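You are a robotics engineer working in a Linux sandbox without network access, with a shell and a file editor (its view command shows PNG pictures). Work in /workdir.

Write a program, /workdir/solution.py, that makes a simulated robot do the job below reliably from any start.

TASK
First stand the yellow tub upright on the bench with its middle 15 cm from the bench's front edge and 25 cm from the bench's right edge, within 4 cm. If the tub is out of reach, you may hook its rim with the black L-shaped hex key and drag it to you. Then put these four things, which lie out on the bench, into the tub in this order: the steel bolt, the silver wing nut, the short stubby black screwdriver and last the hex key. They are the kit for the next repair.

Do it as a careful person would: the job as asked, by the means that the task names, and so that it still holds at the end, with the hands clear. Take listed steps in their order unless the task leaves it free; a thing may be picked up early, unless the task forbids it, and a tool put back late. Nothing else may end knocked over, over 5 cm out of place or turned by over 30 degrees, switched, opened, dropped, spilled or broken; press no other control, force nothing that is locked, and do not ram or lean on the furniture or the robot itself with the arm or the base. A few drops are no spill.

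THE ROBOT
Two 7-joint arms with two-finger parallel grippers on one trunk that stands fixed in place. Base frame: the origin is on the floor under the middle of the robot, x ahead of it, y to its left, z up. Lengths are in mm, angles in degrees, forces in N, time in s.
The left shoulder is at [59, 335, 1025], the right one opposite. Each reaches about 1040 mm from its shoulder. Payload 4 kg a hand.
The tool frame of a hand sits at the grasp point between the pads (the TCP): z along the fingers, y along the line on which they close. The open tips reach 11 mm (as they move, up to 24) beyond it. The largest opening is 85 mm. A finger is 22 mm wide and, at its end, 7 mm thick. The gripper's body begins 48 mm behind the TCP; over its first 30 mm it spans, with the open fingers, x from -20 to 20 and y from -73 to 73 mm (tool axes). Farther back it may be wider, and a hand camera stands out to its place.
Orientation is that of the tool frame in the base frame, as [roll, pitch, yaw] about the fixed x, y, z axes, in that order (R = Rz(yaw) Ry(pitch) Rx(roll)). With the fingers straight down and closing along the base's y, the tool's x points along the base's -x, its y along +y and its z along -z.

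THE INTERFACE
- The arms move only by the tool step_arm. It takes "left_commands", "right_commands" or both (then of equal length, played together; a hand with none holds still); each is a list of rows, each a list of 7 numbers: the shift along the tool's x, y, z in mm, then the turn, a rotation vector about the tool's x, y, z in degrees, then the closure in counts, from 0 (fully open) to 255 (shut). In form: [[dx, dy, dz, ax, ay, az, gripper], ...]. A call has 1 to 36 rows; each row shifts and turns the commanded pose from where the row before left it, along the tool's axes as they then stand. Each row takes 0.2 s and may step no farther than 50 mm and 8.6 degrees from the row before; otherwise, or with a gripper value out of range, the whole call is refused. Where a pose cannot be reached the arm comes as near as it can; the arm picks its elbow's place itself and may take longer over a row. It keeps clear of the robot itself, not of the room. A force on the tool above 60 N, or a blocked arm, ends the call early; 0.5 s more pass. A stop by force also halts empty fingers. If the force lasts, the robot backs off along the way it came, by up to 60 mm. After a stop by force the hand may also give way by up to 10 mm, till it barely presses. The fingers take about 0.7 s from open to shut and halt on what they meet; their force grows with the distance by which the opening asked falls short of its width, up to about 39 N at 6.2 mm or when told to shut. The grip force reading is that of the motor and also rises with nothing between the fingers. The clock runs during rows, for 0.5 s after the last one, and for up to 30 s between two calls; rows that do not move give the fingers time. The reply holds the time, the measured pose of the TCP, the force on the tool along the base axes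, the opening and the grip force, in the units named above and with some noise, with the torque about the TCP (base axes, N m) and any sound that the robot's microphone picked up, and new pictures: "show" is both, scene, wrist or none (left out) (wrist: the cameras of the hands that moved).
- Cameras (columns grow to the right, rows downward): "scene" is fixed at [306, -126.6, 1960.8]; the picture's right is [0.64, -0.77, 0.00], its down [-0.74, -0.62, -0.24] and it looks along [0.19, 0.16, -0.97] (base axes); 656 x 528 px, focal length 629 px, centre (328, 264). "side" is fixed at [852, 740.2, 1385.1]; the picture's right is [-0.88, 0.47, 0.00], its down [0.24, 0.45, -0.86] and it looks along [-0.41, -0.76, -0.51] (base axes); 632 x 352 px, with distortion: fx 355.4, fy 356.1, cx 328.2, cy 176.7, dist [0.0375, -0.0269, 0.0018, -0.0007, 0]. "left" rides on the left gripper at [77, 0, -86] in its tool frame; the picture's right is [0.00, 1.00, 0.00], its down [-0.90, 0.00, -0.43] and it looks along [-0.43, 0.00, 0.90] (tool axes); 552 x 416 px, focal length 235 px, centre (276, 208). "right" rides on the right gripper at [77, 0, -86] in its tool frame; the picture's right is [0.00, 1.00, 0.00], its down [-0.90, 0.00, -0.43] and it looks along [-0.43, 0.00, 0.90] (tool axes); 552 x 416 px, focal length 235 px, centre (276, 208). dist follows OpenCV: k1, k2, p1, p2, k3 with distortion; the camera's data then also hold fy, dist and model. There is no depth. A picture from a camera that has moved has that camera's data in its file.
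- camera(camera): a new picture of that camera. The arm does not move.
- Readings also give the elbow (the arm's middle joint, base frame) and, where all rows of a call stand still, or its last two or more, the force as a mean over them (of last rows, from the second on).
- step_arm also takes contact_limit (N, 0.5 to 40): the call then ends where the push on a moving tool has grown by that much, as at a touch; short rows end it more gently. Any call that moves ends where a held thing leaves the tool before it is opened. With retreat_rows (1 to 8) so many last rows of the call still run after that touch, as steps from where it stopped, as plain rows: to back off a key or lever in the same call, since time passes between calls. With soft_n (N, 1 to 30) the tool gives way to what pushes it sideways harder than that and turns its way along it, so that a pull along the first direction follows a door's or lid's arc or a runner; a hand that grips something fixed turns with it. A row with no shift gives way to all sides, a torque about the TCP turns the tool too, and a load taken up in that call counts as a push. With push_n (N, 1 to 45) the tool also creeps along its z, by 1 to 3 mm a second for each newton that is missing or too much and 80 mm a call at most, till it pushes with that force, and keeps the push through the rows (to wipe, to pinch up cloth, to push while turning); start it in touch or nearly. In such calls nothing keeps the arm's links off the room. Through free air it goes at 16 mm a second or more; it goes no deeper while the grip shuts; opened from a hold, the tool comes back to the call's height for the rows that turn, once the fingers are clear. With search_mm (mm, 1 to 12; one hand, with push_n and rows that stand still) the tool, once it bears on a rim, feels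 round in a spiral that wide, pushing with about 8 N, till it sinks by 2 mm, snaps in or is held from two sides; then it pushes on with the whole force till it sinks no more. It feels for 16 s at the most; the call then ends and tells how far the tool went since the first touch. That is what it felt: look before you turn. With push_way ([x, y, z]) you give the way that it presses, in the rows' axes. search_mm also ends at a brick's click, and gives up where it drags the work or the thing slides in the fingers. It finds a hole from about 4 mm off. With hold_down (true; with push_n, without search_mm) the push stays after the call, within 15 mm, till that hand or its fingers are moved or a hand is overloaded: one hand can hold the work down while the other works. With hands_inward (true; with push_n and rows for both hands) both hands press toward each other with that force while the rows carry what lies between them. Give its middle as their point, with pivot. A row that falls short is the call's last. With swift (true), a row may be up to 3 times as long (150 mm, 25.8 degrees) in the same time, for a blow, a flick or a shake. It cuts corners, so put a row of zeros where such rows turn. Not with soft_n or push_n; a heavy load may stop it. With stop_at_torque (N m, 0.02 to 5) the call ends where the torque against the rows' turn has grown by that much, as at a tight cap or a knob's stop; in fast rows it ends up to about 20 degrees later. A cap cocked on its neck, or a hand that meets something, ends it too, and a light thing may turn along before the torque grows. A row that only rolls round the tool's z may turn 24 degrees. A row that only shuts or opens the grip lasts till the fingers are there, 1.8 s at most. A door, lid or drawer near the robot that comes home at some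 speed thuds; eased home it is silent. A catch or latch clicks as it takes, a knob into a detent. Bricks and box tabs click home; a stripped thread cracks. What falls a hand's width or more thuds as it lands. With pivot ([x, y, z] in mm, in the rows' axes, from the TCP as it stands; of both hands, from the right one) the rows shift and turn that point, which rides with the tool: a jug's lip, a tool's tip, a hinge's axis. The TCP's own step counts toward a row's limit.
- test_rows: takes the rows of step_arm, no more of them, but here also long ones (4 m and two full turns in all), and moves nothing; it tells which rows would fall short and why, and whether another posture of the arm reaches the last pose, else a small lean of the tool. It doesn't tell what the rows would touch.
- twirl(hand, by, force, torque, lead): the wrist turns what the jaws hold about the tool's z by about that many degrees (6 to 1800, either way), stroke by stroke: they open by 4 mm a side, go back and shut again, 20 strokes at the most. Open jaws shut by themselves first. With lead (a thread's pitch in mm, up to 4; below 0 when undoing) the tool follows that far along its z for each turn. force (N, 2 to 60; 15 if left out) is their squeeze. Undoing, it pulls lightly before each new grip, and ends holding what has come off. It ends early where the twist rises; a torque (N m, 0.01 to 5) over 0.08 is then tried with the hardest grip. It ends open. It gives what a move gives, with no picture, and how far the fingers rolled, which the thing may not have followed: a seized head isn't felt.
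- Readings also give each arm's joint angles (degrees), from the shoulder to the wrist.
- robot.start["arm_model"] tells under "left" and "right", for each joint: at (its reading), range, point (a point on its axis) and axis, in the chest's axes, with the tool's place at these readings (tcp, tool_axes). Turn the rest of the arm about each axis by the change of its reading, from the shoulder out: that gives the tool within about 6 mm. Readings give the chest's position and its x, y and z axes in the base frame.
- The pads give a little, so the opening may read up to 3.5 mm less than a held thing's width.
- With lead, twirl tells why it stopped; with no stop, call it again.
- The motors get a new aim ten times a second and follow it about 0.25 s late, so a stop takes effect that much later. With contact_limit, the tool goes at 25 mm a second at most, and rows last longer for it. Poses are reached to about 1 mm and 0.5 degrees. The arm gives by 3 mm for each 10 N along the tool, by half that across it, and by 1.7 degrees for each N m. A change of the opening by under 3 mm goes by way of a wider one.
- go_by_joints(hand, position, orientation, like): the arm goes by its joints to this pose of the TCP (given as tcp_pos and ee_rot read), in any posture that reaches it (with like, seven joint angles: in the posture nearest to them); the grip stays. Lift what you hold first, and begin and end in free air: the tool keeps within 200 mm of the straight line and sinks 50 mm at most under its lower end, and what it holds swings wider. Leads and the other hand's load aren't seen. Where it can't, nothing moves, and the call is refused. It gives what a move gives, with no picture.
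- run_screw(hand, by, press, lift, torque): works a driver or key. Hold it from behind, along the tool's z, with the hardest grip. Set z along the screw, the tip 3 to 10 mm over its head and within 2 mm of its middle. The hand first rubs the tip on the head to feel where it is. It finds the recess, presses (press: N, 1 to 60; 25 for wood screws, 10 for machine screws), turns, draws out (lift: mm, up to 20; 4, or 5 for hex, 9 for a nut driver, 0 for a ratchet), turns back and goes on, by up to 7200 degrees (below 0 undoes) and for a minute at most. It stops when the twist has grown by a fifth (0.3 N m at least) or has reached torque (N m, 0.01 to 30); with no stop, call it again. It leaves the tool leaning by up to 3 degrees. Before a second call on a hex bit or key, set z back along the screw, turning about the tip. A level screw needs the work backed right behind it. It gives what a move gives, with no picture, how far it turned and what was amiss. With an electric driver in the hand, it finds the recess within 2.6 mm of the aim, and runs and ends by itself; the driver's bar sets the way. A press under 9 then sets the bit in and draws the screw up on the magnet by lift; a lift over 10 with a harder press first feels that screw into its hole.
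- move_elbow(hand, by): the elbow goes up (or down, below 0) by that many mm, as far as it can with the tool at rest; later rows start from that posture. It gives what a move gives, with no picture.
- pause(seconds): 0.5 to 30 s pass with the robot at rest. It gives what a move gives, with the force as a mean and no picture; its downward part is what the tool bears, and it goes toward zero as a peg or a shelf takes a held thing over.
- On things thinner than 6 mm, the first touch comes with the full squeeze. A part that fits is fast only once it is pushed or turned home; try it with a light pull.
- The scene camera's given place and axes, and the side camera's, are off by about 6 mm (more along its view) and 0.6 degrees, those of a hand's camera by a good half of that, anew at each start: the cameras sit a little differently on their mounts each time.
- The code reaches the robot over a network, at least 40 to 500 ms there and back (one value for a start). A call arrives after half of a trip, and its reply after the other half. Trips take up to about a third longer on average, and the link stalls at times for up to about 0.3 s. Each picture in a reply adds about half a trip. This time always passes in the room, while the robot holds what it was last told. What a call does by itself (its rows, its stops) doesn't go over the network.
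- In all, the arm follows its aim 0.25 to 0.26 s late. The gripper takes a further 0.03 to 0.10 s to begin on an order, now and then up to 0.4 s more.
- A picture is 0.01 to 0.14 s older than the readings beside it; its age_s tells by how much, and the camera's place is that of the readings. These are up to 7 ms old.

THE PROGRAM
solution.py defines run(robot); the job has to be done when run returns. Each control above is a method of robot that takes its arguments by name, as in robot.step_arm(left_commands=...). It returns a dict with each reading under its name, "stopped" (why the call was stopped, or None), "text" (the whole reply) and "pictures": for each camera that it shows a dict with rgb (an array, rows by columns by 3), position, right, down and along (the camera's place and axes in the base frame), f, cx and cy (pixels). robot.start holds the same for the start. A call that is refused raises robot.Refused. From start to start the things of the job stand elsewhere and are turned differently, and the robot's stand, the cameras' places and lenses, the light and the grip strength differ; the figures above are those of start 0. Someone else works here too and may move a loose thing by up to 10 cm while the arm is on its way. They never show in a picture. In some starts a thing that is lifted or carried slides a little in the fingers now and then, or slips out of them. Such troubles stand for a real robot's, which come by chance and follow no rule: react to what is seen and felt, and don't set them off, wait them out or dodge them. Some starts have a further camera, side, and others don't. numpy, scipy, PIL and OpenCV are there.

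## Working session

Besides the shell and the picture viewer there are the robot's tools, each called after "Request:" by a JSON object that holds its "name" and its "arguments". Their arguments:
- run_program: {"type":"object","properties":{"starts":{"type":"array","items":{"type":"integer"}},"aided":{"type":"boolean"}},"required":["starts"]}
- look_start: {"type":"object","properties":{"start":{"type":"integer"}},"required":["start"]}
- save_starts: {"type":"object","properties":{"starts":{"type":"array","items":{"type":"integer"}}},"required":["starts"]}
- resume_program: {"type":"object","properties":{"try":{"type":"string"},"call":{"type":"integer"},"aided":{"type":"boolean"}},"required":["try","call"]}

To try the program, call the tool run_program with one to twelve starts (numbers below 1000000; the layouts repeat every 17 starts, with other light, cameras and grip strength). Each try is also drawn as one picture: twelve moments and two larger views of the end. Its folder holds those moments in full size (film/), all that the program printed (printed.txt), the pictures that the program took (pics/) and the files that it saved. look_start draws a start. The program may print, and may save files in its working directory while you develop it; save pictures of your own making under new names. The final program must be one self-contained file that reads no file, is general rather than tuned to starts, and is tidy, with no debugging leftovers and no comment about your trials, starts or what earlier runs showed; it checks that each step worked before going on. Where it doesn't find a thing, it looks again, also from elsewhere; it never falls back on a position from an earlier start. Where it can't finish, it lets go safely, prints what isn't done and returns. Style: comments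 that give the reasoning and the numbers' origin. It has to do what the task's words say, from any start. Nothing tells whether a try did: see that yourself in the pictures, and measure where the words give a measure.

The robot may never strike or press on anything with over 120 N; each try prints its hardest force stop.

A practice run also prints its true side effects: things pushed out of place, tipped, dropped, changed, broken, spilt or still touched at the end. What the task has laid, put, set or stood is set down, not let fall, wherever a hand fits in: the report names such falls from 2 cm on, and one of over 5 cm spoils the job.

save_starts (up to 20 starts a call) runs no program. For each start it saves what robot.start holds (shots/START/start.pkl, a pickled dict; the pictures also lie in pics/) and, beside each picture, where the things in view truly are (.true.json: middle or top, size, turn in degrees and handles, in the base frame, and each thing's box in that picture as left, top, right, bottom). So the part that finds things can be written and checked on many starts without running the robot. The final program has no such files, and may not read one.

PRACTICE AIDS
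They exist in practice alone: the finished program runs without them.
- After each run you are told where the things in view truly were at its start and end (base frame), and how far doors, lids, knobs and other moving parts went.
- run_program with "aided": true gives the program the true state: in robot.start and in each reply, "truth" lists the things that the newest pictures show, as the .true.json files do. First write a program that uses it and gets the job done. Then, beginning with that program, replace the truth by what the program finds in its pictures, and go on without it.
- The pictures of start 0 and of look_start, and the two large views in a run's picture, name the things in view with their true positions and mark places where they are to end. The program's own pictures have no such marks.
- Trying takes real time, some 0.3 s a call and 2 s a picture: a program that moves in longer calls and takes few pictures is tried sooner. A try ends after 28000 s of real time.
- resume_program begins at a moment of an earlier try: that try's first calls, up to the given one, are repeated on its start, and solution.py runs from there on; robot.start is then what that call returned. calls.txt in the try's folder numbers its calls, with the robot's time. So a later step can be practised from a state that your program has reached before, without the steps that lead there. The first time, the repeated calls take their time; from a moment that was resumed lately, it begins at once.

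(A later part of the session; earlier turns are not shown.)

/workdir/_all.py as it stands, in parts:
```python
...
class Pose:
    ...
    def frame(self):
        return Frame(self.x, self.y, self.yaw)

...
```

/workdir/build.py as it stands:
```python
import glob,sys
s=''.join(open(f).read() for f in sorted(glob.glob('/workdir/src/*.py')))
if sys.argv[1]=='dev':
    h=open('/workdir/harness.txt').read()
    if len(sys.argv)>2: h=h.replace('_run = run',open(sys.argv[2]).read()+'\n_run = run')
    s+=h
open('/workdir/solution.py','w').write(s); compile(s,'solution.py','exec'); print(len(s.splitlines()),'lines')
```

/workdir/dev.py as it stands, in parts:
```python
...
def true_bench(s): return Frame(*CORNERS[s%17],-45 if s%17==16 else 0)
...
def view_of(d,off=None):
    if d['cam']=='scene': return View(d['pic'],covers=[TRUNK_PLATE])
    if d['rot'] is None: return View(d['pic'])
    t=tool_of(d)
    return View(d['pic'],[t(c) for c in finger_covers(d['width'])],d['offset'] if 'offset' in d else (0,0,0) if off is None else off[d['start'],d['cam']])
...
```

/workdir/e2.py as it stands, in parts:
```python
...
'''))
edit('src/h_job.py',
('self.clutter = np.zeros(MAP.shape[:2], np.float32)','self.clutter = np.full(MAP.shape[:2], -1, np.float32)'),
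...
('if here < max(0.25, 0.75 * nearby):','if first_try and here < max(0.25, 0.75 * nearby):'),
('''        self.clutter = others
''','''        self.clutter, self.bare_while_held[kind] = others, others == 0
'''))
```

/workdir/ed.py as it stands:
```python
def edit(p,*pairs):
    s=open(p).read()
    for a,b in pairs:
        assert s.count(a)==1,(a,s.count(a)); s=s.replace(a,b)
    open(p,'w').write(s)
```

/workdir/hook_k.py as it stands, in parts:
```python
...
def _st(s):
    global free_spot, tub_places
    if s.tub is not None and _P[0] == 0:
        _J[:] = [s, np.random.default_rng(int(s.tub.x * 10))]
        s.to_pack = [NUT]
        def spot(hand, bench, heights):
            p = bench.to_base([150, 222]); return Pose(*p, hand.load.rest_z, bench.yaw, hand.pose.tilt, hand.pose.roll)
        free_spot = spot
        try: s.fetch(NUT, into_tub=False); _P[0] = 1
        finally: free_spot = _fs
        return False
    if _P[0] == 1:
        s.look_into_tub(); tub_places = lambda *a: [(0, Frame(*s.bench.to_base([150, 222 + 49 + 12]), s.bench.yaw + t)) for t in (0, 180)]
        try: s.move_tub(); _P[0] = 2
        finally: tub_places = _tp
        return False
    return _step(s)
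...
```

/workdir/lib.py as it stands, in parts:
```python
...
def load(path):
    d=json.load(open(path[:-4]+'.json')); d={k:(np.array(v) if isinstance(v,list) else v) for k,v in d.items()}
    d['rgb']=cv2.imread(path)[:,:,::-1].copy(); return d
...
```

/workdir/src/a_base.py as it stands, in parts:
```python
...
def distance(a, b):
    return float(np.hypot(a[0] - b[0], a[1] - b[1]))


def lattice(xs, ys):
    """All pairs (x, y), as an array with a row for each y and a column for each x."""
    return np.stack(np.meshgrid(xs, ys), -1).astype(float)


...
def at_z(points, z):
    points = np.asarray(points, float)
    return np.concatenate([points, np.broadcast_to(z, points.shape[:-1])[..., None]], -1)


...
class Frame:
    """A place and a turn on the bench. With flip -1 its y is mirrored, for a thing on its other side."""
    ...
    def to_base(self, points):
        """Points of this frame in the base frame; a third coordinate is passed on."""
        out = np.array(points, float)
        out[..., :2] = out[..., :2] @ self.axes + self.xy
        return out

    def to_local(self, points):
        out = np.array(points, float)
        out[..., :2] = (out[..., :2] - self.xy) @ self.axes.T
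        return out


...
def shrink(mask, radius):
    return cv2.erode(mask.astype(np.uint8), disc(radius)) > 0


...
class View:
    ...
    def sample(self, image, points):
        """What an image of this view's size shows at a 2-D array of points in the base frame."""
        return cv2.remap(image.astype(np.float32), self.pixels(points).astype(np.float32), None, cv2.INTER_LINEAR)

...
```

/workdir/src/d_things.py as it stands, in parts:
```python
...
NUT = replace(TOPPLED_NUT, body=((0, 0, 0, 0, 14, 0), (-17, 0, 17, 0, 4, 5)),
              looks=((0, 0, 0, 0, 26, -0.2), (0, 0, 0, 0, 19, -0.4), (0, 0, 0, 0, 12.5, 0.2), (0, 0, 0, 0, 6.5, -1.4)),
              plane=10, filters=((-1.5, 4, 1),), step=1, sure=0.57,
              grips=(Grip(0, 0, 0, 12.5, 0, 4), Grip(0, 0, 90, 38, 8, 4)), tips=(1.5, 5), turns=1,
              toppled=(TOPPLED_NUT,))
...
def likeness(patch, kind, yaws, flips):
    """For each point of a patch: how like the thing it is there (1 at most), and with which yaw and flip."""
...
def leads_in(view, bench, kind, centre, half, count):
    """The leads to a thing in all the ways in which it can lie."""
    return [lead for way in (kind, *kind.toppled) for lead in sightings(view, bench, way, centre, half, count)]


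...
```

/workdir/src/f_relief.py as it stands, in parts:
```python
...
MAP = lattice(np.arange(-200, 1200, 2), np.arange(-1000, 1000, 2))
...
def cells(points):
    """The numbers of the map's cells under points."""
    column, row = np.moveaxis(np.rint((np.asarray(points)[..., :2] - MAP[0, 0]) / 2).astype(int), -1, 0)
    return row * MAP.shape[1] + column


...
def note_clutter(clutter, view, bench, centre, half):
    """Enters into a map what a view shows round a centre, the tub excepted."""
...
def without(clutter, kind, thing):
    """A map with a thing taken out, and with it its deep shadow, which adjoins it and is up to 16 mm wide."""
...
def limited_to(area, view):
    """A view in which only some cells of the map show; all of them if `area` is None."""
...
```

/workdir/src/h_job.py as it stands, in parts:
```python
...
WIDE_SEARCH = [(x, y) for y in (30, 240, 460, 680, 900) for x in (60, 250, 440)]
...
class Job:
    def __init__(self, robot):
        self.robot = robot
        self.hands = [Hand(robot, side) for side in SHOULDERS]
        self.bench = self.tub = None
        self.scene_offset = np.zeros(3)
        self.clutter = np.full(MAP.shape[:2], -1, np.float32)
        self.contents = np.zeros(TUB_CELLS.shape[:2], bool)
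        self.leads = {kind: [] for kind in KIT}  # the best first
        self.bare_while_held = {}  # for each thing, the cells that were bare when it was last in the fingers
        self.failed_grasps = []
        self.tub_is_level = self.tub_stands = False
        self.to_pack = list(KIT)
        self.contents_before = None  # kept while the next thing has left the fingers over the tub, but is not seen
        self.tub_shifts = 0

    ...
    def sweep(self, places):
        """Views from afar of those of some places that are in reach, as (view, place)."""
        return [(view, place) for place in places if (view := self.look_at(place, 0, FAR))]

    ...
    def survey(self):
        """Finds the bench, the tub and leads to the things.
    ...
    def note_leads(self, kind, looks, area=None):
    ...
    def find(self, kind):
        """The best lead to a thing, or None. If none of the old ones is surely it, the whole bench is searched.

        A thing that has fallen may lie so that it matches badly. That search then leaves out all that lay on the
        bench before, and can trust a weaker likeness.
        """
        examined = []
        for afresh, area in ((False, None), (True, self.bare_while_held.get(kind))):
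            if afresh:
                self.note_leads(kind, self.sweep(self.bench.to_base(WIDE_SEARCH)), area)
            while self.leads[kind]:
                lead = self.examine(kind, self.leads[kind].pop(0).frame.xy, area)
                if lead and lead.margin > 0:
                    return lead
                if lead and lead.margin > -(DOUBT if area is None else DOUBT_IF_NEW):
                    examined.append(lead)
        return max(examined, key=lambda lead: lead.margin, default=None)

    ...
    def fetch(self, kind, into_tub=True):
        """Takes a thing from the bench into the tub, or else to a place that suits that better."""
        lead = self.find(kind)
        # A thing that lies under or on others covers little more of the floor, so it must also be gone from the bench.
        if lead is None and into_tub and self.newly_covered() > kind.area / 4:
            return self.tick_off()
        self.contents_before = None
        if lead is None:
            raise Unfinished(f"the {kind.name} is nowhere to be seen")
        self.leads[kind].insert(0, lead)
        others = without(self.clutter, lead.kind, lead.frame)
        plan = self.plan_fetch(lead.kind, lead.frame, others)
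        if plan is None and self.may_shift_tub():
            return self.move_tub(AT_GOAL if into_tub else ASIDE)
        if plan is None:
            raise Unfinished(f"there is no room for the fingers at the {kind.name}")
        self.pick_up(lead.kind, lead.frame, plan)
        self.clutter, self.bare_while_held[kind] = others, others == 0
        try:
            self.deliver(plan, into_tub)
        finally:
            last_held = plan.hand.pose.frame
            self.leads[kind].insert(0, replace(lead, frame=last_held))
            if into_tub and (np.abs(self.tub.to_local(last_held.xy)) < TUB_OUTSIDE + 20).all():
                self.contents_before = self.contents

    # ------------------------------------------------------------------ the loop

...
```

Request:
{"name": "run_program", "arguments": {"starts": [77,78,79,80], "aided": true}}

```text
start 77: the program ran to its end; ended at 1432 s after 638 calls; force stops 0; side effects: wing nut was let fall 3 cm into its place; picture: runs/024_start77/film.png
truly, at the start (base frame, mm): parts tub middle [762.0, -212.0, 835.0], turned 104.0 degrees; work bench top [750.0, 550.0, 800.0], turned -90.0 degrees; bolt middle [459.0, 64.0, 809.0], turned -2.0 degrees; wing nut middle [397.0, 300.0, 810.0], turned -122.0 degrees; stubby screwdriver middle [445.0, -254.0, 816.0], turned 25.0 degrees; large hex key middle [446.0, 190.0, 804.0], turned 175.0 degrees; fan plug middle [666.0, 264.0, 807.0], turned 11.0 degrees; fan lock ring middle [665.0, 275.0, 808.0], turned to 360.0 degrees (shut 0.0, open 360.0)
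truly, at the end (base frame, mm): parts tub middle [512.0, -52.0, 835.0], turned 70.0 degrees; work bench top [750.0, 550.0, 800.0], turned -90.0 degrees; bolt middle [459.0, 64.0, 809.0], turned -2.0 degrees; wing nut middle [497.0, -71.0, 814.0], turned 148.0 degrees; stubby screwdriver middle [445.0, -254.0, 816.0], turned 25.0 degrees; large hex key middle [446.0, 190.0, 804.0], turned 175.0 degrees; heater lead middle [693.0, 624.0, 806.0]
truly, parts that move: fan lock ring turns from 0 (shut) to 360 (open) degrees: 360 at the start, 360 to 360 on the way, 360 at the end; fan rotor turns from 0 (shut) to 360 (open) degrees: -0 at the start, -0 to -0 on the way, -0 at the end; bottom third small parts cabinet drawer slides from 0 (shut) to 125 (open) mm: 0 at the start, 0 to 0 on the way, 0 at the end; bottom right small parts cabinet drawer slides from 0 (shut) to 125 (open) mm: 0 at the start, 0 to 0 on the way, 0 at the end; third third small parts cabinet drawer slides from 0 (shut) to 125 (open) mm: 0 at the start, 0 to 0 on the way, 0 at the end; sensor housing slides from 0 (shut) to 0 (open) mm: 0 at the start, 0 to 0 on the way, 0 at the end; heater lock ring turns from 0 (shut) to 360 (open) degrees: 0 at the start, 0 to 0 on the way, 0 at the end; power button slides from 0 (shut) to 1 (open) mm: -0 at the start, -0 to -0 on the way, -0 at the end
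Looking again, because the fingers met something on the way down.
Looking again, because the fingers met something on the way down.
Looking again, because the fingers met something on the way down.
Looking again, because the fingers met something on the way down.
Not done, because the wing nut is nowhere to be seen: packing the wing nut.

start 78: the program ran to its end; ended at 3626 s after 1365 calls; force stops 0; side effects: none; picture: runs/024_start78/film.png
truly, at the start (base frame, mm): parts tub middle [784.0, -215.0, 835.0], turned 176.0 degrees; bolt middle [776.0, 287.0, 809.0], turned -173.0 degrees; wing nut middle [521.0, 271.0, 810.0], turned 137.0 degrees; stubby screwdriver middle [454.0, -240.0, 816.0], turned -103.0 degrees; large hex key middle [640.0, 135.0, 804.0], turned -138.0 degrees
truly, at the end (base frame, mm): parts tub middle [566.0, -49.0, 835.0], turned 90.0 degrees; work bench top [800.0, 550.0, 800.0], turned -90.0 degrees; bolt middle [776.0, 286.0, 809.0], turned -174.0 degrees; wing nut middle [560.0, -75.0, 814.0], turned 171.0 degrees; stubby screwdriver middle [454.0, -240.0, 816.0], turned -103.0 degrees; large hex key middle [640.0, 135.0, 804.0], turned -138.0 degrees
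truly, parts that move: fan rotor turns from 0 (shut) to 360 (open) degrees: -0 at the start, -0 to -0 on the way, -0 at the end; fan lock ring turns from 0 (shut) to 360 (open) degrees: 360 at the start, 360 to 360 on the way, 360 at the end; unit button slides from 0 (shut) to 2 (open) mm: -0 at the start, -0 to -0 on the way, -0 at the end; heater lock ring turns from 0 (shut) to 360 (open) degrees: 0 at the start, 0 to 0 on the way, 0 at the end; power button slides from 0 (shut) to 1 (open) mm: -0 at the start, -0 to -0 on the way, -0 at the end; settings button slides from 0 (shut) to 1 (open) mm: -0 at the start, -0 to -0 on the way, -0 at the end; down arrow button slides from 0 (shut) to 1 (open) mm: -0 at the start, -0 to -0 on the way, -0 at the end; up arrow button slides from 0 (shut) to 1 (open) mm: -0 at the start, -0 to -0 on the way, -0 at the end
Looking again, because the wing nut is no longer where it was.
Looking again, because the fingers met something on the way down.
Looking again, because the fingers halted at 3.1 mm instead of 37 mm.
Looking again, because the fingers halted at 2.7 mm instead of 13 mm.
Looking again, because the fingers halted at 3.3 mm instead of 37 mm.
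Looking again, because the fingers halted at 2.2 mm instead of 37 mm.
Looking again, because the fingers halted at 2.0 mm instead of 13 mm.
Looking again, because the fingers met something on the way down.
Looking again, because the fingers halted at 2.3 mm instead of 13 mm.
Looking again, because the fingers halted at 1.6 mm instead of 13 mm.
Looking again, because the fingers halted at 3.0 mm instead of 13 mm.
Looking again, because the fingers met something on the way down.
Not done, because the wing nut is nowhere to be seen: packing the wing nut.

start 79: the program ran to its end; ended at 2120 s after 894 calls; force stops 0; side effects: marker was pushed out of place; picture: runs/024_start79/film.png
truly, at the start (base frame, mm): parts tub middle [710.0, -194.0, 835.0], turned -16.0 degrees; work bench top [700.0, 550.0, 800.0], turned -90.0 degrees; bolt middle [461.0, 193.0, 809.0], turned 166.0 degrees; wing nut middle [437.0, 249.0, 810.0], turned -93.0 degrees; stubby screwdriver middle [550.0, -204.0, 816.0], turned 25.0 degrees; large hex key middle [374.0, 163.0, 804.0], turned 109.0 degrees; fan plug middle [616.0, 264.0, 807.0], turned 11.0 degrees; fan lock ring middle [615.0, 275.0, 808.0], turned to 360.0 degrees (shut 0.0, open 360.0); pencil middle [654.0, -62.0, 804.0], turned -4.0 degrees
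truly, at the end (base frame, mm): parts tub middle [459.0, -48.0, 835.0], turned -90.0 degrees; bolt middle [461.0, 193.0, 809.0], turned 166.0 degrees; wing nut middle [488.0, -50.0, 814.0], turned -67.0 degrees; stubby screwdriver middle [550.0, -204.0, 816.0], turned 25.0 degrees; large hex key middle [374.0, 163.0, 804.0], turned 109.0 degrees; heater lead middle [650.0, 621.0, 805.0]; thermostat middle [671.0, 556.0, 828.0], turned -84.0 degrees; heater lock ring middle [670.0, 504.0, 832.0], turned to 0.0 degrees (shut 0.0, open 360.0); heater plug middle [671.0, 494.0, 832.0], turned 114.0 degrees
truly, parts that move: fan lock ring turns from 0 (shut) to 360 (open) degrees: 360 at the start, 360 to 360 on the way, 360 at the end; heater lock ring turns from 0 (shut) to 360 (open) degrees: 0 at the start, 0 to 0 on the way, 0 at the end; fan rotor turns from 0 (shut) to 360 (open) degrees: -0 at the start, -0 to -0 on the way, -0 at the end; sensor housing slides from 0 (shut) to 0 (open) mm: 0 at the start, 0 to 0 on the way, 0 at the end; unit button slides from 0 (shut) to 2 (open) mm: -0 at the start, -0 to -0 on the way, -0 at the end; power button slides from 0 (shut) to 1 (open) mm: -0 at the start, -0 to -0 on the way, -0 at the end; settings button slides from 0 (shut) to 1 (open) mm: -0 at the start, -0 to -0 on the way, -0 at the end; down arrow button slides from 0 (shut) to 1 (open) mm: -0 at the start, -0 to -0 on the way, -0 at the end
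Looking again, because the fingers met something on the way down.
Looking again, because the fingers halted at 16.9 mm instead of 37 mm.
Looking again, because the fingers halted at 2.4 mm instead of 13 mm.
Looking again, because the fingers halted at 13.4 mm instead of 37 mm.
Looking again, because the fingers halted at 1.7 mm instead of 13 mm.
Looking again, because the fingers halted at 13.6 mm instead of 37 mm.
Looking again, because the fingers halted at 3.0 mm instead of 13 mm.
Looking again, because the fingers halted at 2.5 mm instead of 13 mm.
Not done, because the wing nut is nowhere to be seen: packing the wing nut.

start 80: the program ran to its end; ended at 4831 s after 1763 calls; force stops 0; side effects: marker was pushed out of place; picture: runs/024_start80/film.png
truly, at the start (base frame, mm): parts tub middle [731.0, -211.0, 835.0], turned 89.0 degrees; work bench top [750.0, 500.0, 800.0], turned -90.0 degrees; bolt middle [621.0, 83.0, 809.0], turned -100.0 degrees; wing nut middle [467.0, 203.0, 810.0], turned -70.0 degrees; stubby screwdriver middle [452.0, -296.0, 816.0], turned 20.0 degrees; large hex key middle [384.0, 32.0, 804.0], turned -104.0 degrees; fan plug middle [666.0, 214.0, 807.0], turned 11.0 degrees; fan lock ring middle [665.0, 225.0, 808.0], turned to 360.0 degrees (shut 0.0, open 360.0); pencil middle [690.0, -112.0, 804.0], turned -4.0 degrees
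truly, at the end (base frame, mm): parts tub middle [515.0, -98.0, 835.0], turned 90.0 degrees; work bench top [750.0, 500.0, 800.0], turned -90.0 degrees; bolt middle [621.0, 83.0, 809.0], turned -100.0 degrees; wing nut middle [520.0, -123.0, 809.0], turned 116.0 degrees; stubby screwdriver middle [452.0, -296.0, 816.0], turned 20.0 degrees; large hex key middle [384.0, 32.0, 804.0], turned -104.0 degrees; notebook middle [510.0, 900.0, 806.0], turned 0.0 degrees
truly, parts that move: fan lock ring turns from 0 (shut) to 360 (open) degrees: 360 at the start, 360 to 360 on the way, 360 at the end; fan rotor turns from 0 (shut) to 360 (open) degrees: -0 at the start, -0 to -0 on the way, -0 at the end; bottom right small parts cabinet drawer slides from 0 (shut) to 125 (open) mm: 0 at the start, 0 to 0 on the way, 0 at the end; bottom third small parts cabinet drawer slides from 0 (shut) to 125 (open) mm: 0 at the start, 0 to 0 on the way, 0 at the end; heater lock ring turns from 0 (shut) to 360 (open) degrees: 0 at the start, 0 to 0 on the way, 0 at the end; unit button slides from 0 (shut) to 2 (open) mm: -0 at the start, -0 to -0 on the way, -0 at the end; sensor housing slides from 0 (shut) to 0 (open) mm: 0 at the start, 0 to 0 on the way, 0 at the end; power button slides from 0 (shut) to 1 (open) mm: -0 at the start, -0 to -0 on the way, -0 at the end
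Looking again, because the load slipped out of the fingers.
Looking again, because the fingers halted at 1.3 mm instead of 13 mm.
Looking again, because the fingers met something on the way down.
Looking again, because the fingers halted at 1.8 mm instead of 13 mm.
Looking again, because the fingers halted at 2.1 mm instead of 13 mm.
Looking again, because the fingers met something on the way down.
Looking again, because the fingers halted at 2.4 mm instead of 13 mm.
Looking again, because the fingers met something on the way down.
Looking again, because the fingers met something on the way down.
Looking again, because the fingers met something on the way down.
Looking again, because the fingers halted at 3.0 mm instead of 13 mm.
Looking again, because the fingers halted at 2.9 mm instead of 13 mm.
Looking again, because the fingers met something on the way down.
Looking again, because the fingers met something on the way down.
Looking again, because the fingers halted at 16.8 mm instead of 37 mm.
Looking again, because the fingers met something on the way down.
Looking again, because the fingers met something on the way down.
Not done, because the wing nut is nowhere to be seen: packing the wing nut.
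```

```bash
cd /workdir; grep -v -E "sight|pic [0-9]+ (l|r|s)" runs/024_start77/log.txt | grep -v -E "^ *[0-9.]+ (examine|look_into|set_down)|lower|carry|seen_at|has_left|fit_tub|=> None *$|JOINTS" | cut -c1-170 | sed -n '14,75p'; for s in 77 78 79 80; do echo == $s;  grep -E "plan_fetch" runs/024_start$s/log.txt | awk '{printf "%s ", $5}'; echo; done
```

```text
  55.1       leads bolt [[0.87 F(463,65,0)] [0.38 F(752,455,66)]]
  55.1 note_leads wing nut [6]
  55.1       leads wing nut [[0.72 F(398,300,0)] [0.53t F(734,321,162)] [0.50t F(672,269,54)] [0.49t F(405,-287,150)] [0.47t F(447,70,144)]]
  55.1 note_leads screwdriver [6]
  55.1       leads screwdriver [[0.73 F(446,-256,24)] [0.58 F(395,-278,-156)] [0.42 F(447,193,6)] [0.42 F(868,-13,174)] [0.40 F(655,204,-78)]]
  55.1 note_leads hex key [6]
  55.1       leads hex key [[0.86 F(449,205,174)] [0.60 F(669,195,-90)] [0.58 F(391,157,84,m)] [0.54 F(861,-7,6,m)] [0.50 F(805,-15,-12)]]
  94.6   look_into_tub  => 1.48 F(761,-214,14) area 0 ERR 2.0 -0 at [400 88]
  94.6 move_tub 
  99.2   examine  => [0.81 F(463,64,-2)] ERR bolt [4.1 0.17] 0 tilt 0
 104.5   examine  => [0.74 F(447,-254,24)] ERR screwdriver [1.67 -1.30] -1 tilt 0
 104.5   plan_tub [108] F(761,-214,14) [36] => Plan(7.5 right P(725,-174,864.0|14,0,0) open 36 w 3 -> P(483,-14,864.0|10,0,0)) 
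 120.8   grip right Load(3) => None P(728,-174,865.6|14,-0,-0) w 3.2 F [0.1, -0.3, 2.0]
 122.1       TRUTH parts tub [762, -214, 843] 104.0 tilt 3 [805.0, 881.0]
 127.5       TRUTH parts tub [515, -52, 872] 100.0 tilt 3 [835.0, 910.0]
 128.7       TRUTH parts tub [515, -57, 874] 100.0 tilt 3 [836.0, 913.0]
 131.2       TRUTH parts tub [515, -57, 837] 100.0 tilt 2 [800.0, 873.0]
 131.2       REPLY ['touch']
 132.2       REPLY ['touch']
 135.5   set_down  => None P(483,-14,934.6|10,0,-0) w 14.0 F [0.6, -1.0, -0.1]
 135.5 fetch wing nut
 144.8   examine  => [0.86 F(397,300,57)] ERR wing nut [0.37 0.30] -1 tilt 0
 144.8   plan_fetch wing nut F(397,300,57) => Plan(10.6 left P(397,300,825.5|57,0,0) open 32.5 w 12.5 -> P(568,-48,829.0|-80,0,0)) 
 164.4   grip left Load(12.5) => None P(397,299,824.4|57,0,-0) w 12.1 F [1.0, 0.3, 2.3]
 166.3       TRUTH wing nut [397, 299, 832] -123.0 tilt 1 [822.0, 842.0]
 172.1       TRUTH wing nut [511, -79, 892] -180.0 tilt 1 [882.0, 902.0]
 175.1       TRUTH wing nut [511, -80, 839] -180.0 tilt 1 [830.0, 849.0]
 175.1       REPLY ['touch']
 176.1       REPLY ['touch']
 177.4       TRUTH parts tub [515, -61, 835] 100.0 tilt 0 [800.0, 870.0]
 177.4       TRUTH wing nut [512, -85, 814] 178.0 tilt 0 [804.0, 823.0]
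 179.6   set_down  => None P(512,-80,934.7|-0,0,-0) w 21.0 F [0.4, -1.3, -0.1]
 184.7   look_into_tub  => 1.47 F(515,-62,10) area 259 ERR 0.7 -0 at [154 240]
 184.7 move_tub 
 186.5   examine  => [0.15t F(484,40,-66)] ERR wing nut [32 -124] -64 tilt 0
 186.5   plan_tub [318] F(515,-62,10) [[0 F(511,-18,0)] [0 F(511,-18,-180)]] => Plan(3.8 right P(523,-108,864.0|10,0,0) open 36 w 3 -> P(511,-66,864.0|0,0,0)) 
 208.1   grip right Load(3) => None P(522,-108,863.1|10,0,1) w 3.3 F [0.7, 0.9, 2.3]
 209.8       TRUTH parts tub [516, -62, 846] 100.0 tilt 3 [808.0, 883.0]
 209.8       TRUTH wing nut [513, -87, 825] 178.0 tilt 3 [815.0, 835.0]
 211.3       TRUTH parts tub [513, -19, 847] 90.0 tilt 3 [810.0, 885.0]
 211.3       TRUTH wing nut [506, -43, 827] 168.0 tilt 3 [817.0, 837.0]
 212.8       TRUTH parts tub [513, -19, 836] 90.0 tilt 2 [800.0, 873.0]
 212.8       TRUTH wing nut [506, -43, 816] 168.0 tilt 2 [806.0, 825.0]
 212.8       REPLY ['touch']
 213.8       REPLY ['touch']
 217.2   set_down  => None P(512,-66,935.3|0,-0,-0) w 13.9 F [-0.5, 0.3, 0.4]
 222.1   look_into_tub  => 1.25 F(513,-20,-0) area 261 ERR 1.4 -0 at [152 281]
 222.1 move_tub 
 223.8   examine  => [0.11t F(596,-75,-39)] ERR wing nut [-95 12.6] -27 tilt 0
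 223.8   plan_tub [333] F(513,-20,-0) [36] => Plan(3.7 right P(513,-68,864.0|-0,0,0) open 36 w 3 -> P(511,-99,864.0|0,0,0)) 
 239.1   grip right Load(3) => None P(512,-68,865.5|-0,-0,1) w 3.2 F [0.7, 0.3, 2.9]
 240.4       TRUTH parts tub [514, -21, 842] 90.0 tilt 3 [805.0, 880.0]
 240.4       TRUTH wing nut [507, -45, 822] 168.0 tilt 3 [812.0, 832.0]
 242.0       TRUTH parts tub [513, -53, 844] 90.0 tilt 3 [806.0, 882.0]
 242.0       TRUTH wing nut [505, -78, 824] 168.0 tilt 3 [814.0, 834.0]
 243.3       TRUTH parts tub [514, -53, 837] 90.0 tilt 2 [800.0, 873.0]
 243.3       TRUTH wing nut [507, -77, 816] 168.0 tilt 2 [806.0, 826.0]
 243.3       REPLY ['touch']
 244.3       REPLY ['touch']
 247.6   set_down  => None P(511,-98,935.1|-0,0,0) w 14.0 F [-0.6, -0.1, -0.4]
 251.4   look_into_tub  => 1.27 F(513,-54,-0) area 264 ERR 1.1 -0 at [152 248]
 251.4 fetch wing nut
== 77
F(397,300,57) F(412,-254,63) F(695,458,-171) F(692,506,18) F(702,448,-44) F(697,493,-40) 
== 78
F(521,271,138) F(756,458,-154) F(757,457,-156) F(753,454,-48) F(722,495,68) F(753,453,-39) F(798,335,-81) F(739,494,46) F(785,465,-58) F(978,724,-42) F(779,322,171) F(779,322,176) F(732,492,51) F(785,465,-58) 
== 79
F(438,248,87) F(652,448,-45) F(849,-83,122) F(680,323,170) F(674,479,-168) F(622,493,82) F(679,481,-168) F(624,489,92) F(699,328,-150) 
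== 80
F(466,203,111) F(462,30,140) F(700,411,-150) F(701,406,-40) F(701,411,-146) F(701,411,-146) F(1009,764,120) F(1011,764,118) F(870,-136,-162) F(701,410,-148) F(671,447,68) F(719,428,-60) F(672,447,68) F(708,268,142) F(740,271,-138) F(670,448,70) F(672,446,66) F(886,-143,120) F(671,447,70) F(671,448,69) 
```

```bash
cd /workdir; cat > t39.py <<'E'
from dev import *
cv2.setNumThreads(1)
def aim(v,d):
    R=Rotation.from_euler('xyz',d['rot'],degrees=True); s=R.apply([-np.sin(np.radians(12)),0,np.cos(np.radians(12))]); k=(805-v.eye[2])/s[2]
    return (v.eye+k*s)[:2],k
out=[]
for r in sys.argv[2:]:
    D=pickle.load(open('runs/'+r+'/data.pkl','rb'))[:110]; b=true_bench(int(r.split('start')[1])); clutter=np.full(MAP.shape[:2],-1,np.float32); known=None; seen=[]
    for i,d in enumerate(D):
        if d['cam']=='scene' or 'offset' not in d: continue
        t=d['truth'].get('wing nut'); v=view_of(d)
        if d['width']<80:
            if 'wing' in d['label'] and d['width']>20 and t and t['centre'][2]>800 and (known is None or r[:3]!='024'):
                known=without(clutter,NUT,Frame(*t['centre'][:2],t['yaw'])); areas=[shrink(known==0,m) if m else known==0 for m in (0,2,4)]; seen=[]
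            continue
        c,span=aim(v,d); note_clutter(clutter,v,b,c,0.6*min(span,330))
        if known is None or not t or not d['label'].startswith(('examine wing',)) or span>290 or any(distance(c,o)<25 for o in seen): continue
        seen.append(c); row=[]
        for a in areas:
            l=max(leads_in(limited_to(a,v),b,NUT,c,35,1),key=lambda l:l.likeness); row.append(l.likeness)
            if a is areas[0]: p=l.frame.xy
        true=distance(p,t['centre'])<12 and r[:3]!='024'
        rgb=v.sample(v.rgb,at_z(lattice(p[0]+np.arange(-40,40,.6),p[1]+np.arange(-40,40,.6)),805)).clip(0,255).astype(np.uint8)
        m=known.take(cells(lattice(p[0]+np.arange(-40,40,.6),p[1]+np.arange(-40,40,.6))),mode='clip')!=0
        rgb[m&~shrink(m,1)]=(0,255,255)
        out.append(dict(true=true,row=row,rgb=rgb,name=f'{r[-2:]}:{i}',at=b.to_local(p)))
pickle.dump(out,open(sys.argv[1],'wb'))
E
export OMP_NUM_THREADS=1 OPENBLAS_NUM_THREADS=1; (python3 t39.py c0.pkl 024_start77 024_start78 022_start72 022_start74 & python3 t39.py c1.pkl 024_start79 024_start80 022_start76; wait)
python3 - <<'E'
import pickle,cv2,numpy as np
C=pickle.load(open('/workdir/c0.pkl','rb'))+pickle.load(open('/workdir/c1.pkl','rb'))
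T=sorted([c for c in C if c['true']],key=lambda c:c['row'][0])[:10]; F=sorted([c for c in C if not c['true']],key=lambda c:-c['row'][0])[:30]
ims=[]
for c in T+F:
    im=c['rgb'][:,:,::-1].copy(); cv2.putText(im,' '.join(f'{x:.2f}' for x in c['row']),(2,12),0,0.42,(0,255,0) if c['true'] else (0,0,255),1); cv2.putText(im,f"{c['name']} {c['at'][0]:.0f},{c['at'][1]:.0f}",(2,128),0,0.42,(255,0,0),1); ims.append(im)
cv2.imwrite('/workdir/v/a.png',np.vstack([np.hstack(ims[i:i+10]) for i in range(0,40,10)]))
E
```

```text
(no output)
```

View /workdir/v/a.png

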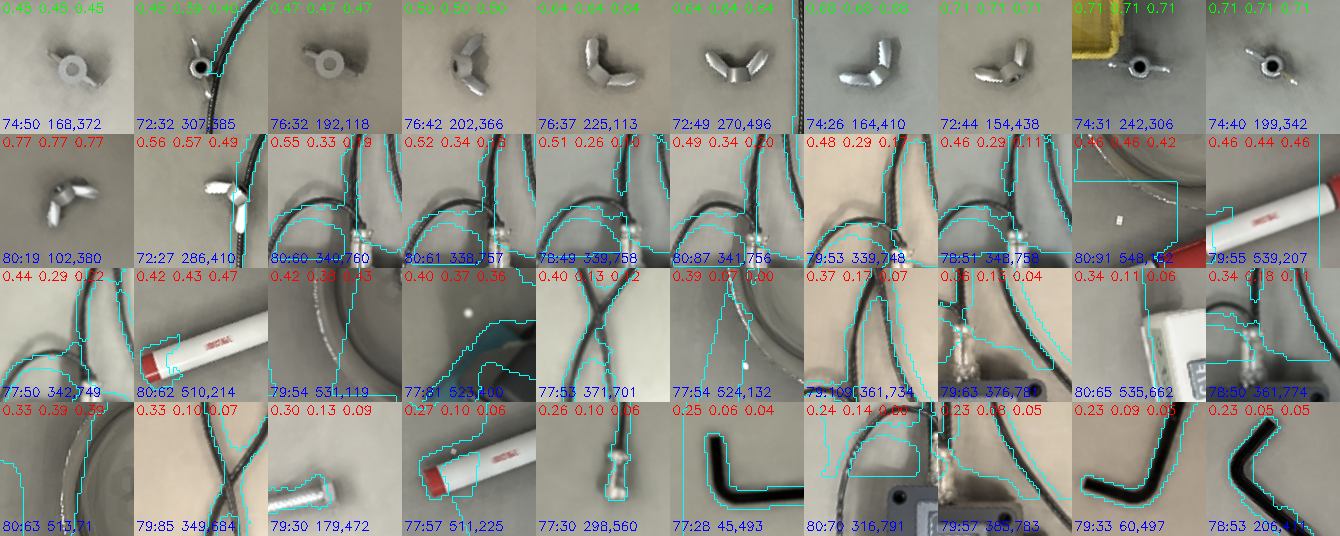

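```bash
cd /workdir; cat > e3.py <<'E'
from ed import edit
edit('src/h_job.py',
('''        self.bare_while_held = {}  # for each thing, the cells that were bare when it was last in the fingers
''','''        self.landings = {}  # for each thing, where it last left the fingers and the cells on which it may have landed
'''),
('''        A thing that has fallen may lie so that it matches badly. That search then leaves out all that lay on the
        bench before, and can trust a weaker likeness.
        """
        examined = []
        for afresh, area in ((False, None), (True, self.bare_while_held.get(kind))):
            if afresh:
                self.note_leads(kind, self.sweep(self.bench.to_base(WIDE_SEARCH)), area)
''','''        A thing that has fallen may lie so that it matches badly. It is also sought where it may have landed, leaving
        out all that lay there before, so that a weaker likeness can be trusted.
        """
        nowhere = ([], None)
        examined = []
        for places, area in (nowhere, self.landings.get(kind, nowhere), (self.bench.to_base(WIDE_SEARCH), None)):
            if len(places):
                self.note_leads(kind, self.sweep(places), area)
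'''),
('''        self.clutter, self.bare_while_held[kind] = others, others == 0
''','''        self.clutter = others
'''),
('''            self.leads[kind].insert(0, replace(lead, frame=last_held))
''','''            self.leads[kind].insert(0, replace(lead, frame=last_held))
            # Things roll by up to 170 mm. The 2 cells keep off the fringes of what else is there.
            near = np.linalg.norm(MAP - last_held.xy, axis=-1) < 170
            self.landings[kind] = [last_held.xy], shrink(self.clutter == 0, 2) & near
'''))
s=open('hook_k.py').read()
s=s.replace("if s.tub is not None and _P[0] == 0:","if s.tub is None: s.survey(); return False\n    if _P[0] == 0:")
open('hook_k.py','w').write(s)
E
python3 e3.py; python3 build.py dev hook_k.py
```

```text
1604 lines
```

Request:
{"name": "run_program", "arguments": {"starts": [77,78,79,80], "aided": true}}

```text
start 77: the program ran to its end; ended at 545 s after 244 calls; force stops 0; side effects: none; picture: runs/025_start77/film.png
truly, at the start (base frame, mm): parts tub middle [762.0, -212.0, 835.0], turned 104.0 degrees; work bench top [750.0, 550.0, 800.0], turned -90.0 degrees; bolt middle [459.0, 64.0, 809.0], turned -2.0 degrees; wing nut middle [397.0, 300.0, 810.0], turned -122.0 degrees; stubby screwdriver middle [445.0, -254.0, 816.0], turned 25.0 degrees; large hex key middle [446.0, 190.0, 804.0], turned 175.0 degrees; fan plug middle [666.0, 264.0, 807.0], turned 11.0 degrees; fan lock ring middle [665.0, 275.0, 808.0], turned to 360.0 degrees (shut 0.0, open 360.0)
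truly, at the end (base frame, mm): parts tub middle [516.0, -51.0, 835.0], turned 91.0 degrees; work bench top [750.0, 550.0, 800.0], turned -90.0 degrees; bolt middle [459.0, 64.0, 809.0], turned -2.0 degrees; wing nut middle [564.0, -52.0, 809.0], turned 100.0 degrees; stubby screwdriver middle [445.0, -254.0, 816.0], turned 25.0 degrees; large hex key middle [446.0, 190.0, 804.0], turned 175.0 degrees; heater lead middle [695.0, 622.0, 805.0]
truly, parts that move: fan lock ring turns from 0 (shut) to 360 (open) degrees: 360 at the start, 360 to 360 on the way, 360 at the end; fan rotor turns from 0 (shut) to 360 (open) degrees: -0 at the start, -0 to -0 on the way, -0 at the end; bottom third small parts cabinet drawer slides from 0 (shut) to 125 (open) mm: 0 at the start, 0 to 0 on the way, 0 at the end; bottom right small parts cabinet drawer slides from 0 (shut) to 125 (open) mm: 0 at the start, 0 to 0 on the way, 0 at the end; third third small parts cabinet drawer slides from 0 (shut) to 125 (open) mm: 0 at the start, 0 to 0 on the way, 0 at the end; sensor housing slides from 0 (shut) to 0 (open) mm: 0 at the start, 0 to 0 on the way, 0 at the end; heater lock ring turns from 0 (shut) to 360 (open) degrees: 0 at the start, 0 to 0 on the way, 0 at the end; power button slides from 0 (shut) to 1 (open) mm: -0 at the start, -0 to -0 on the way, -0 at the end
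Looking again, because the tub is no longer where it was.
Looking again, because the wing nut is no longer where it was.
Looking again, because forced slip.
Looking again, because forced slip.
Looking again, because forced slip.
The wing nut is in the tub.
The tub stands at its place with the kit in it.

start 78: the program ran to its end; ended at 790 s after 307 calls; force stops 0; side effects: none; picture: runs/025_start78/film.png
truly, at the start (base frame, mm): parts tub middle [784.0, -215.0, 835.0], turned 176.0 degrees; bolt middle [776.0, 287.0, 809.0], turned -173.0 degrees; wing nut middle [521.0, 271.0, 810.0], turned 137.0 degrees; stubby screwdriver middle [454.0, -240.0, 816.0], turned -103.0 degrees; large hex key middle [640.0, 135.0, 804.0], turned -138.0 degrees
truly, at the end (base frame, mm): parts tub middle [550.0, -39.0, 835.0], turned 140.0 degrees; bolt middle [776.0, 287.0, 809.0], turned -173.0 degrees; wing nut middle [584.0, -3.0, 814.0], turned -29.0 degrees; stubby screwdriver middle [454.0, -240.0, 816.0], turned -103.0 degrees; large hex key middle [640.0, 135.0, 804.0], turned -138.0 degrees
truly, parts that move: fan rotor turns from 0 (shut) to 360 (open) degrees: -0 at the start, -0 to -0 on the way, -0 at the end; fan lock ring turns from 0 (shut) to 360 (open) degrees: 360 at the start, 360 to 360 on the way, 360 at the end; unit button slides from 0 (shut) to 2 (open) mm: -0 at the start, -0 to -0 on the way, -0 at the end; heater lock ring turns from 0 (shut) to 360 (open) degrees: 0 at the start, 0 to 0 on the way, 0 at the end; power button slides from 0 (shut) to 1 (open) mm: -0 at the start, -0 to -0 on the way, -0 at the end; settings button slides from 0 (shut) to 1 (open) mm: -0 at the start, -0 to -0 on the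 way, -0 at the end; down arrow button slides from 0 (shut) to 1 (open) mm: -0 at the start, -0 to -0 on the way, -0 at the end; up arrow button slides from 0 (shut) to 1 (open) mm: -0 at the start, -0 to -0 on the way, -0 at the end
Looking again, because the tub is no longer where it was.
Looking again, because the load slipped out of the fingers.
Looking again, because forced slip.
Looking again, because forced slip.
Looking again, because forced slip.
Looking again, because the load slipped out of the fingers.
The wing nut is in the tub.
The tub stands at its place with the kit in it.

start 79: the program ran to its end; ended at 640 s after 272 calls; force stops 0; side effects: none; picture: runs/025_start79/film.png
truly, at the start (base frame, mm): parts tub middle [710.0, -194.0, 835.0], turned -16.0 degrees; work bench top [700.0, 550.0, 800.0], turned -90.0 degrees; bolt middle [461.0, 193.0, 809.0], turned 166.0 degrees; wing nut middle [437.0, 249.0, 810.0], turned -93.0 degrees; stubby screwdriver middle [550.0, -204.0, 816.0], turned 25.0 degrees; large hex key middle [374.0, 163.0, 804.0], turned 109.0 degrees; fan plug middle [616.0, 264.0, 807.0], turned 11.0 degrees; fan lock ring middle [615.0, 275.0, 808.0], turned to 360.0 degrees (shut 0.0, open 360.0); pencil middle [654.0, -62.0, 804.0], turned -4.0 degrees
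truly, at the end (base frame, mm): parts tub middle [454.0, -50.0, 835.0], turned -80.0 degrees; work bench top [700.0, 550.0, 800.0], turned -90.0 degrees; bolt middle [461.0, 193.0, 809.0], turned 166.0 degrees; wing nut middle [402.0, -56.0, 809.0], turned 92.0 degrees; stubby screwdriver middle [550.0, -204.0, 816.0], turned 19.0 degrees; large hex key middle [374.0, 163.0, 804.0], turned 109.0 degrees; heater lead middle [645.0, 622.0, 805.0]; thermostat middle [670.0, 550.0, 828.0], turned -90.0 degrees; heater lock ring middle [664.0, 498.0, 832.0], turned to 0.0 degrees (shut 0.0, open 360.0); heater plug middle [664.0, 487.0, 832.0], turned 104.0 degrees
truly, parts that move: fan lock ring turns from 0 (shut) to 360 (open) degrees: 360 at the start, 360 to 360 on the way, 360 at the end; heater lock ring turns from 0 (shut) to 360 (open) degrees: 0 at the start, 0 to 0 on the way, 0 at the end; fan rotor turns from 0 (shut) to 360 (open) degrees: -0 at the start, -0 to -0 on the way, -0 at the end; sensor housing slides from 0 (shut) to 0 (open) mm: 0 at the start, 0 to 0 on the way, 0 at the end; unit button slides from 0 (shut) to 2 (open) mm: -0 at the start, -0 to -0 on the way, -0 at the end; power button slides from 0 (shut) to 1 (open) mm: -0 at the start, -0 to -0 on the way, -0 at the end; settings button slides from 0 (shut) to 1 (open) mm: -0 at the start, -0 to -0 on the way, -0 at the end; down arrow button slides from 0 (shut) to 1 (open) mm: -0 at the start, -0 to -0 on the way, -0 at the end
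Looking again, because forced slip.
Looking again, because forced slip.
Looking again, because the fingers met something on the way down.
Looking again, because forced slip.
The wing nut is in the tub.
The tub stands at its place with the kit in it.

start 80: the program ran to its end; ended at 507 s after 193 calls; force stops 0; side effects: wing nut was let fall 5 cm into its place; picture: runs/025_start80/film.png
truly, at the start (base frame, mm): parts tub middle [731.0, -211.0, 835.0], turned 89.0 degrees; work bench top [750.0, 500.0, 800.0], turned -90.0 degrees; bolt middle [621.0, 83.0, 809.0], turned -100.0 degrees; wing nut middle [467.0, 203.0, 810.0], turned -70.0 degrees; stubby screwdriver middle [452.0, -296.0, 816.0], turned 20.0 degrees; large hex key middle [384.0, 32.0, 804.0], turned -104.0 degrees; fan plug middle [666.0, 214.0, 807.0], turned 11.0 degrees; fan lock ring middle [665.0, 225.0, 808.0], turned to 360.0 degrees (shut 0.0, open 360.0); pencil middle [690.0, -112.0, 804.0], turned -4.0 degrees
truly, at the end (base frame, mm): parts tub middle [513.0, -97.0, 835.0], turned 90.0 degrees; work bench top [750.0, 500.0, 800.0], turned -90.0 degrees; bolt middle [621.0, 83.0, 809.0], turned -100.0 degrees; wing nut middle [594.0, -177.0, 805.0], turned 31.0 degrees; stubby screwdriver middle [452.0, -296.0, 816.0], turned 20.0 degrees; large hex key middle [384.0, 32.0, 804.0], turned -104.0 degrees; notebook middle [510.0, 900.0, 806.0], turned 0.0 degrees; down arrow button middle [713.0, 525.0, 855.0], slid to -0.0 (shut 0.0, open 1.0)
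truly, parts that move: fan lock ring turns from 0 (shut) to 360 (open) degrees: 360 at the start, 360 to 360 on the way, 360 at the end; fan rotor turns from 0 (shut) to 360 (open) degrees: -0 at the start, -0 to -0 on the way, -0 at the end; bottom right small parts cabinet drawer slides from 0 (shut) to 125 (open) mm: 0 at the start, 0 to 0 on the way, 0 at the end; bottom third small parts cabinet drawer slides from 0 (shut) to 125 (open) mm: 0 at the start, 0 to 0 on the way, 0 at the end; heater lock ring turns from 0 (shut) to 360 (open) degrees: 0 at the start, 0 to 0 on the way, 0 at the end; unit button slides from 0 (shut) to 2 (open) mm: -0 at the start, -0 to -0 on the way, -0 at the end; sensor housing slides from 0 (shut) to 0 (open) mm: 0 at the start, 0 to 0 on the way, 0 at the end; power button slides from 0 (shut) to 1 (open) mm: -0 at the start, -0 to -0 on the way, -0 at the end
Looking again, because the load slipped out of the fingers.
Looking again, because forced slip.
Looking again, because forced slip.
Looking again, because forced slip.
Not done, because row 1 steps farther than a row can; nothing moved: packing the wing nut.
```

```bash
cd /workdir; grep -v -E "sight|pic [0-9]+ (l|r|s)" runs/025_start80/log.txt | cut -c1-170 | tail -32; for s in 77 78 79 80; do echo == $s; grep -E "plan_tub|plan_fetch.*None|free_spot" runs/025_start$s/log.txt | cut -c1-150; done
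```

```text
 416.3   examine  => [0.71t F(588,-255,-57)] ERR wing nut [-1.45 0.70] 0 tilt 114
 416.3   plan_fetch wing nut F(588,-255,-57) => Plan(11.7 right P(589,-255,825.0|-57,0,0) open 33 w 13 -> P(564,-96,828.5|91,0,0)) 
 432.1   lower right P(589,-255,850.0|-57,0,0) => -0.60 P(588,-255,849.4|-57,-0,-0) w 33.2 F [0.1, -0.6, 0.7]
 435.6   lower right P(589,-255,824.0|-57,0,0) => 0.70 P(589,-255,824.7|-57,0,0) w 33.2 F [0.3, 0.1, -0.7]
 435.6   tub_has_left F(512,-97,1) => False n 242 [-0.36 2.9 5.6]
 438.2   grip right Load(13) => None P(589,-255,824.7|-57,0,0) w 16.6 F [-0.3, -0.6, -0.5]
 438.2   carrying_way right P(564,-96,828.5|91,0,0) F(362,-349,0) => [21] WAY bend 0 lifts 22x5/23x1/32x1/37x1/40x1/81x1/82x11
 440.6       TRUTH wing nut [588, -256, 850] -58.0 tilt 113 [841.0, 860.0]
 442.9       TRUTH wing nut [582, -248, 854] -58.0 tilt 107 [835.0, 872.0]
 444.6       TRUTH wing nut [639, -201, 805] -49.0 tilt 114 [796.0, 815.0]
 446.4 ## DROP
 446.4 ## Looking again, because forced slip.
 448.8 look_into_tub 
 454.8   fit_tub  => [F(512,-97,-180) 1.42] 
 454.8   look_into_tub  => 1.42 F(512,-97,0) area 0 ERR 1.1 0 at [151 251]
 454.8 fetch wing nut
 454.8 examine wing nut [590 -255] None
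 467.5   examine  => [0.64t F(638,-200,128)] ERR wing nut [-1.01 0.21] -4 tilt 114
 467.5   plan_fetch wing nut F(638,-200,128) => Plan(12.3 right P(638,-201,825.0|-52,0,0) open 33 w 13 -> P(564,-96,828.5|90,0,0)) 
 483.3   lower right P(638,-201,850.0|-52,0,0) => -0.70 P(637,-202,849.3|-52,-0,-0) w 33.4 F [-0.8, 0.1, 0.4]
 486.9   lower right P(638,-201,824.0|-52,0,0) => -0.20 P(637,-201,823.8|-53,-0,0) w 33.4 F [-0.2, -0.6, -0.2]
 486.9   tub_has_left F(512,-97,0) => False n 242 [-0.11 2.9 5.4]
 489.5   grip right Load(13) => None P(637,-201,824.4|-52,0,0) w 17.5 F [-0.5, -0.8, 0.2]
 489.5   carrying_way right P(564,-96,828.5|90,0,0) F(362,-349,0) => [21] WAY bend 63 lifts 22x5/29x1/30x6/52x9
 492.0       TRUTH wing nut [641, -199, 850] -49.0 tilt 112 [841.0, 860.0]
 494.4       TRUTH wing nut [633, -191, 854] -48.0 tilt 106 [835.0, 872.0]
 496.1       TRUTH wing nut [594, -177, 805] 31.0 tilt 114 [796.0, 815.0]
 497.8 ## DROP
 497.8 ## Looking again, because forced slip.
 500.2 look_into_tub 
 500.2 ## Not done, because row 1 steps farther than a row can; nothing moved: packing the wing nut.
 506.3 real 854.0295460224152 cpu 182.601590055
== 77
 106.9   plan_fetch wing nut F(397,300,60) => Plan(1001.6 left P(397,300,825.5|60,0,0) open 32.5 w 12.5 -> None) 
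 154.6   plan_tub [108] F(761,-214,14) [[0 F(511,-18,0)] [0 F(511,-18,-180)]] => Plan(6.4 right P(725,-174,864.0|14,0,0) open 36 w 3 -> P(486,29,864.0
 199.6   plan_fetch wing nut F(511,-80,0) => None 
 207.1   plan_tub [339] F(514,-20,0) [32] => Plan(36.7 left P(513,27,864.0|0,0,0) open 36 w 3 -> P(612,62,864.0|-60,0,0)) 
 315.4   free_spot left F(361,-301,0) => P(516,139,825.9|-73,-12,-0) 
 338.2   plan_tub [365] F(485,-10,-0) [36] => Plan(3.6 right P(485,-57,864.0|-0,0,0) open 36 w 3 -> P(511,-99,864.0|0,0,0)) 
== 78
 108.2   plan_fetch wing nut F(521,271,138) => Plan(1001.6 left P(521,271,825.5|-42,0,0) open 32.5 w 12.5 -> None) 
 162.7   plan_tub [61] F(785,-217,86) [[0 F(563,-16,0)] [0 F(563,-16,-180)]] => Plan(8.7 right P(736,-239,864.0|86,0,0) open 36 w 3 -> P(538,31,864.0|
 220.8   plan_fetch wing nut F(565,-78,0) => None 
 229.9   plan_tub [276] F(566,-15,0) [36] => Plan(31.9 right P(566,-63,864.0|0,0,0) open 36 w 3 -> P(542,-36,864.0|10,0,0)) 
 362.1   free_spot right F(415,-300,0) => P(719,-158,824.1|78,-0,-0) 
 425.8   free_spot right F(415,-300,0) => P(719,-158,824.1|71,-0,-0) 
 451.0   plan_tub [282] F(590,14,10) [36] => Plan(4.5 right P(598,-33,864.0|10,0,0) open 36 w 3 -> P(572,-96,864.0|10,0,0)) 
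 683.1   plan_fetch wing nut F(647,-119,150) => None 
 691.0   plan_tub [302] F(567,-50,10) [36] => Plan(11.0 right P(575,-97,864.0|10,0,0) open 36 w 3 -> P(585,-70,864.0|50,0,0)) 
== 79
 130.7   plan_tub [135] F(711,-193,-106) [[0 F(460,-15,0)] [0 F(460,-15,-180)]] => Plan(6.2 right P(665,-180,864.0|74,0,0) open 36 w 3 -> P(460,33,864
 173.8   plan_fetch wing nut F(462,-76,0) => None 
 181.2   plan_tub [398] F(461,-14,-180) [36] => Plan(22.5 left P(460,33,864.0|0,0,0) open 36 w 3 -> P(422,89,864.0|10,0,0)) 
 259.7   free_spot right F(310,-298,0) => P(645,-143,825.5|-15,-0,-0) 
 280.7   plan_tub [418] F(430,43,-170) [36] => Plan(3.3 right P(438,-4,864.0|10,0,0) open 36 w 3 -> P(468,-95,864.0|10,0,0)) 
== 80
 148.5   plan_tub [126] F(730,-211,-1) [[0 F(511,-65,0)] [0 F(511,-65,-180)]] => Plan(4.6 right P(729,-258,864.0|-1,0,0) open 36 w 3 -> P(511,-112,864
 185.1   plan_tub [194] F(642,-202,-3) [[0 F(511,-65,0)] [0 F(511,-65,-180)]] => Plan(3.9 right P(640,-250,864.0|-3,0,0) open 36 w 3 -> P(511,-112,864
 234.2   plan_fetch wing nut F(514,-125,0) => None 
 243.1   plan_tub [334] F(512,-65,0) [36] => Plan(23.0 right P(512,-113,864.0|0,0,0) open 36 w 3 -> P(511,-55,864.0|0,0,0)) 
 312.7   free_spot right F(362,-349,0) => P(622,-252,825.5|-16,-0,-0) 
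 335.7   plan_tub [341] F(510,-8,1) [36] => Plan(3.6 right P(511,-55,864.0|1,0,0) open 36 w 3 -> P(512,-145,864.0|0,0,0)) 
```

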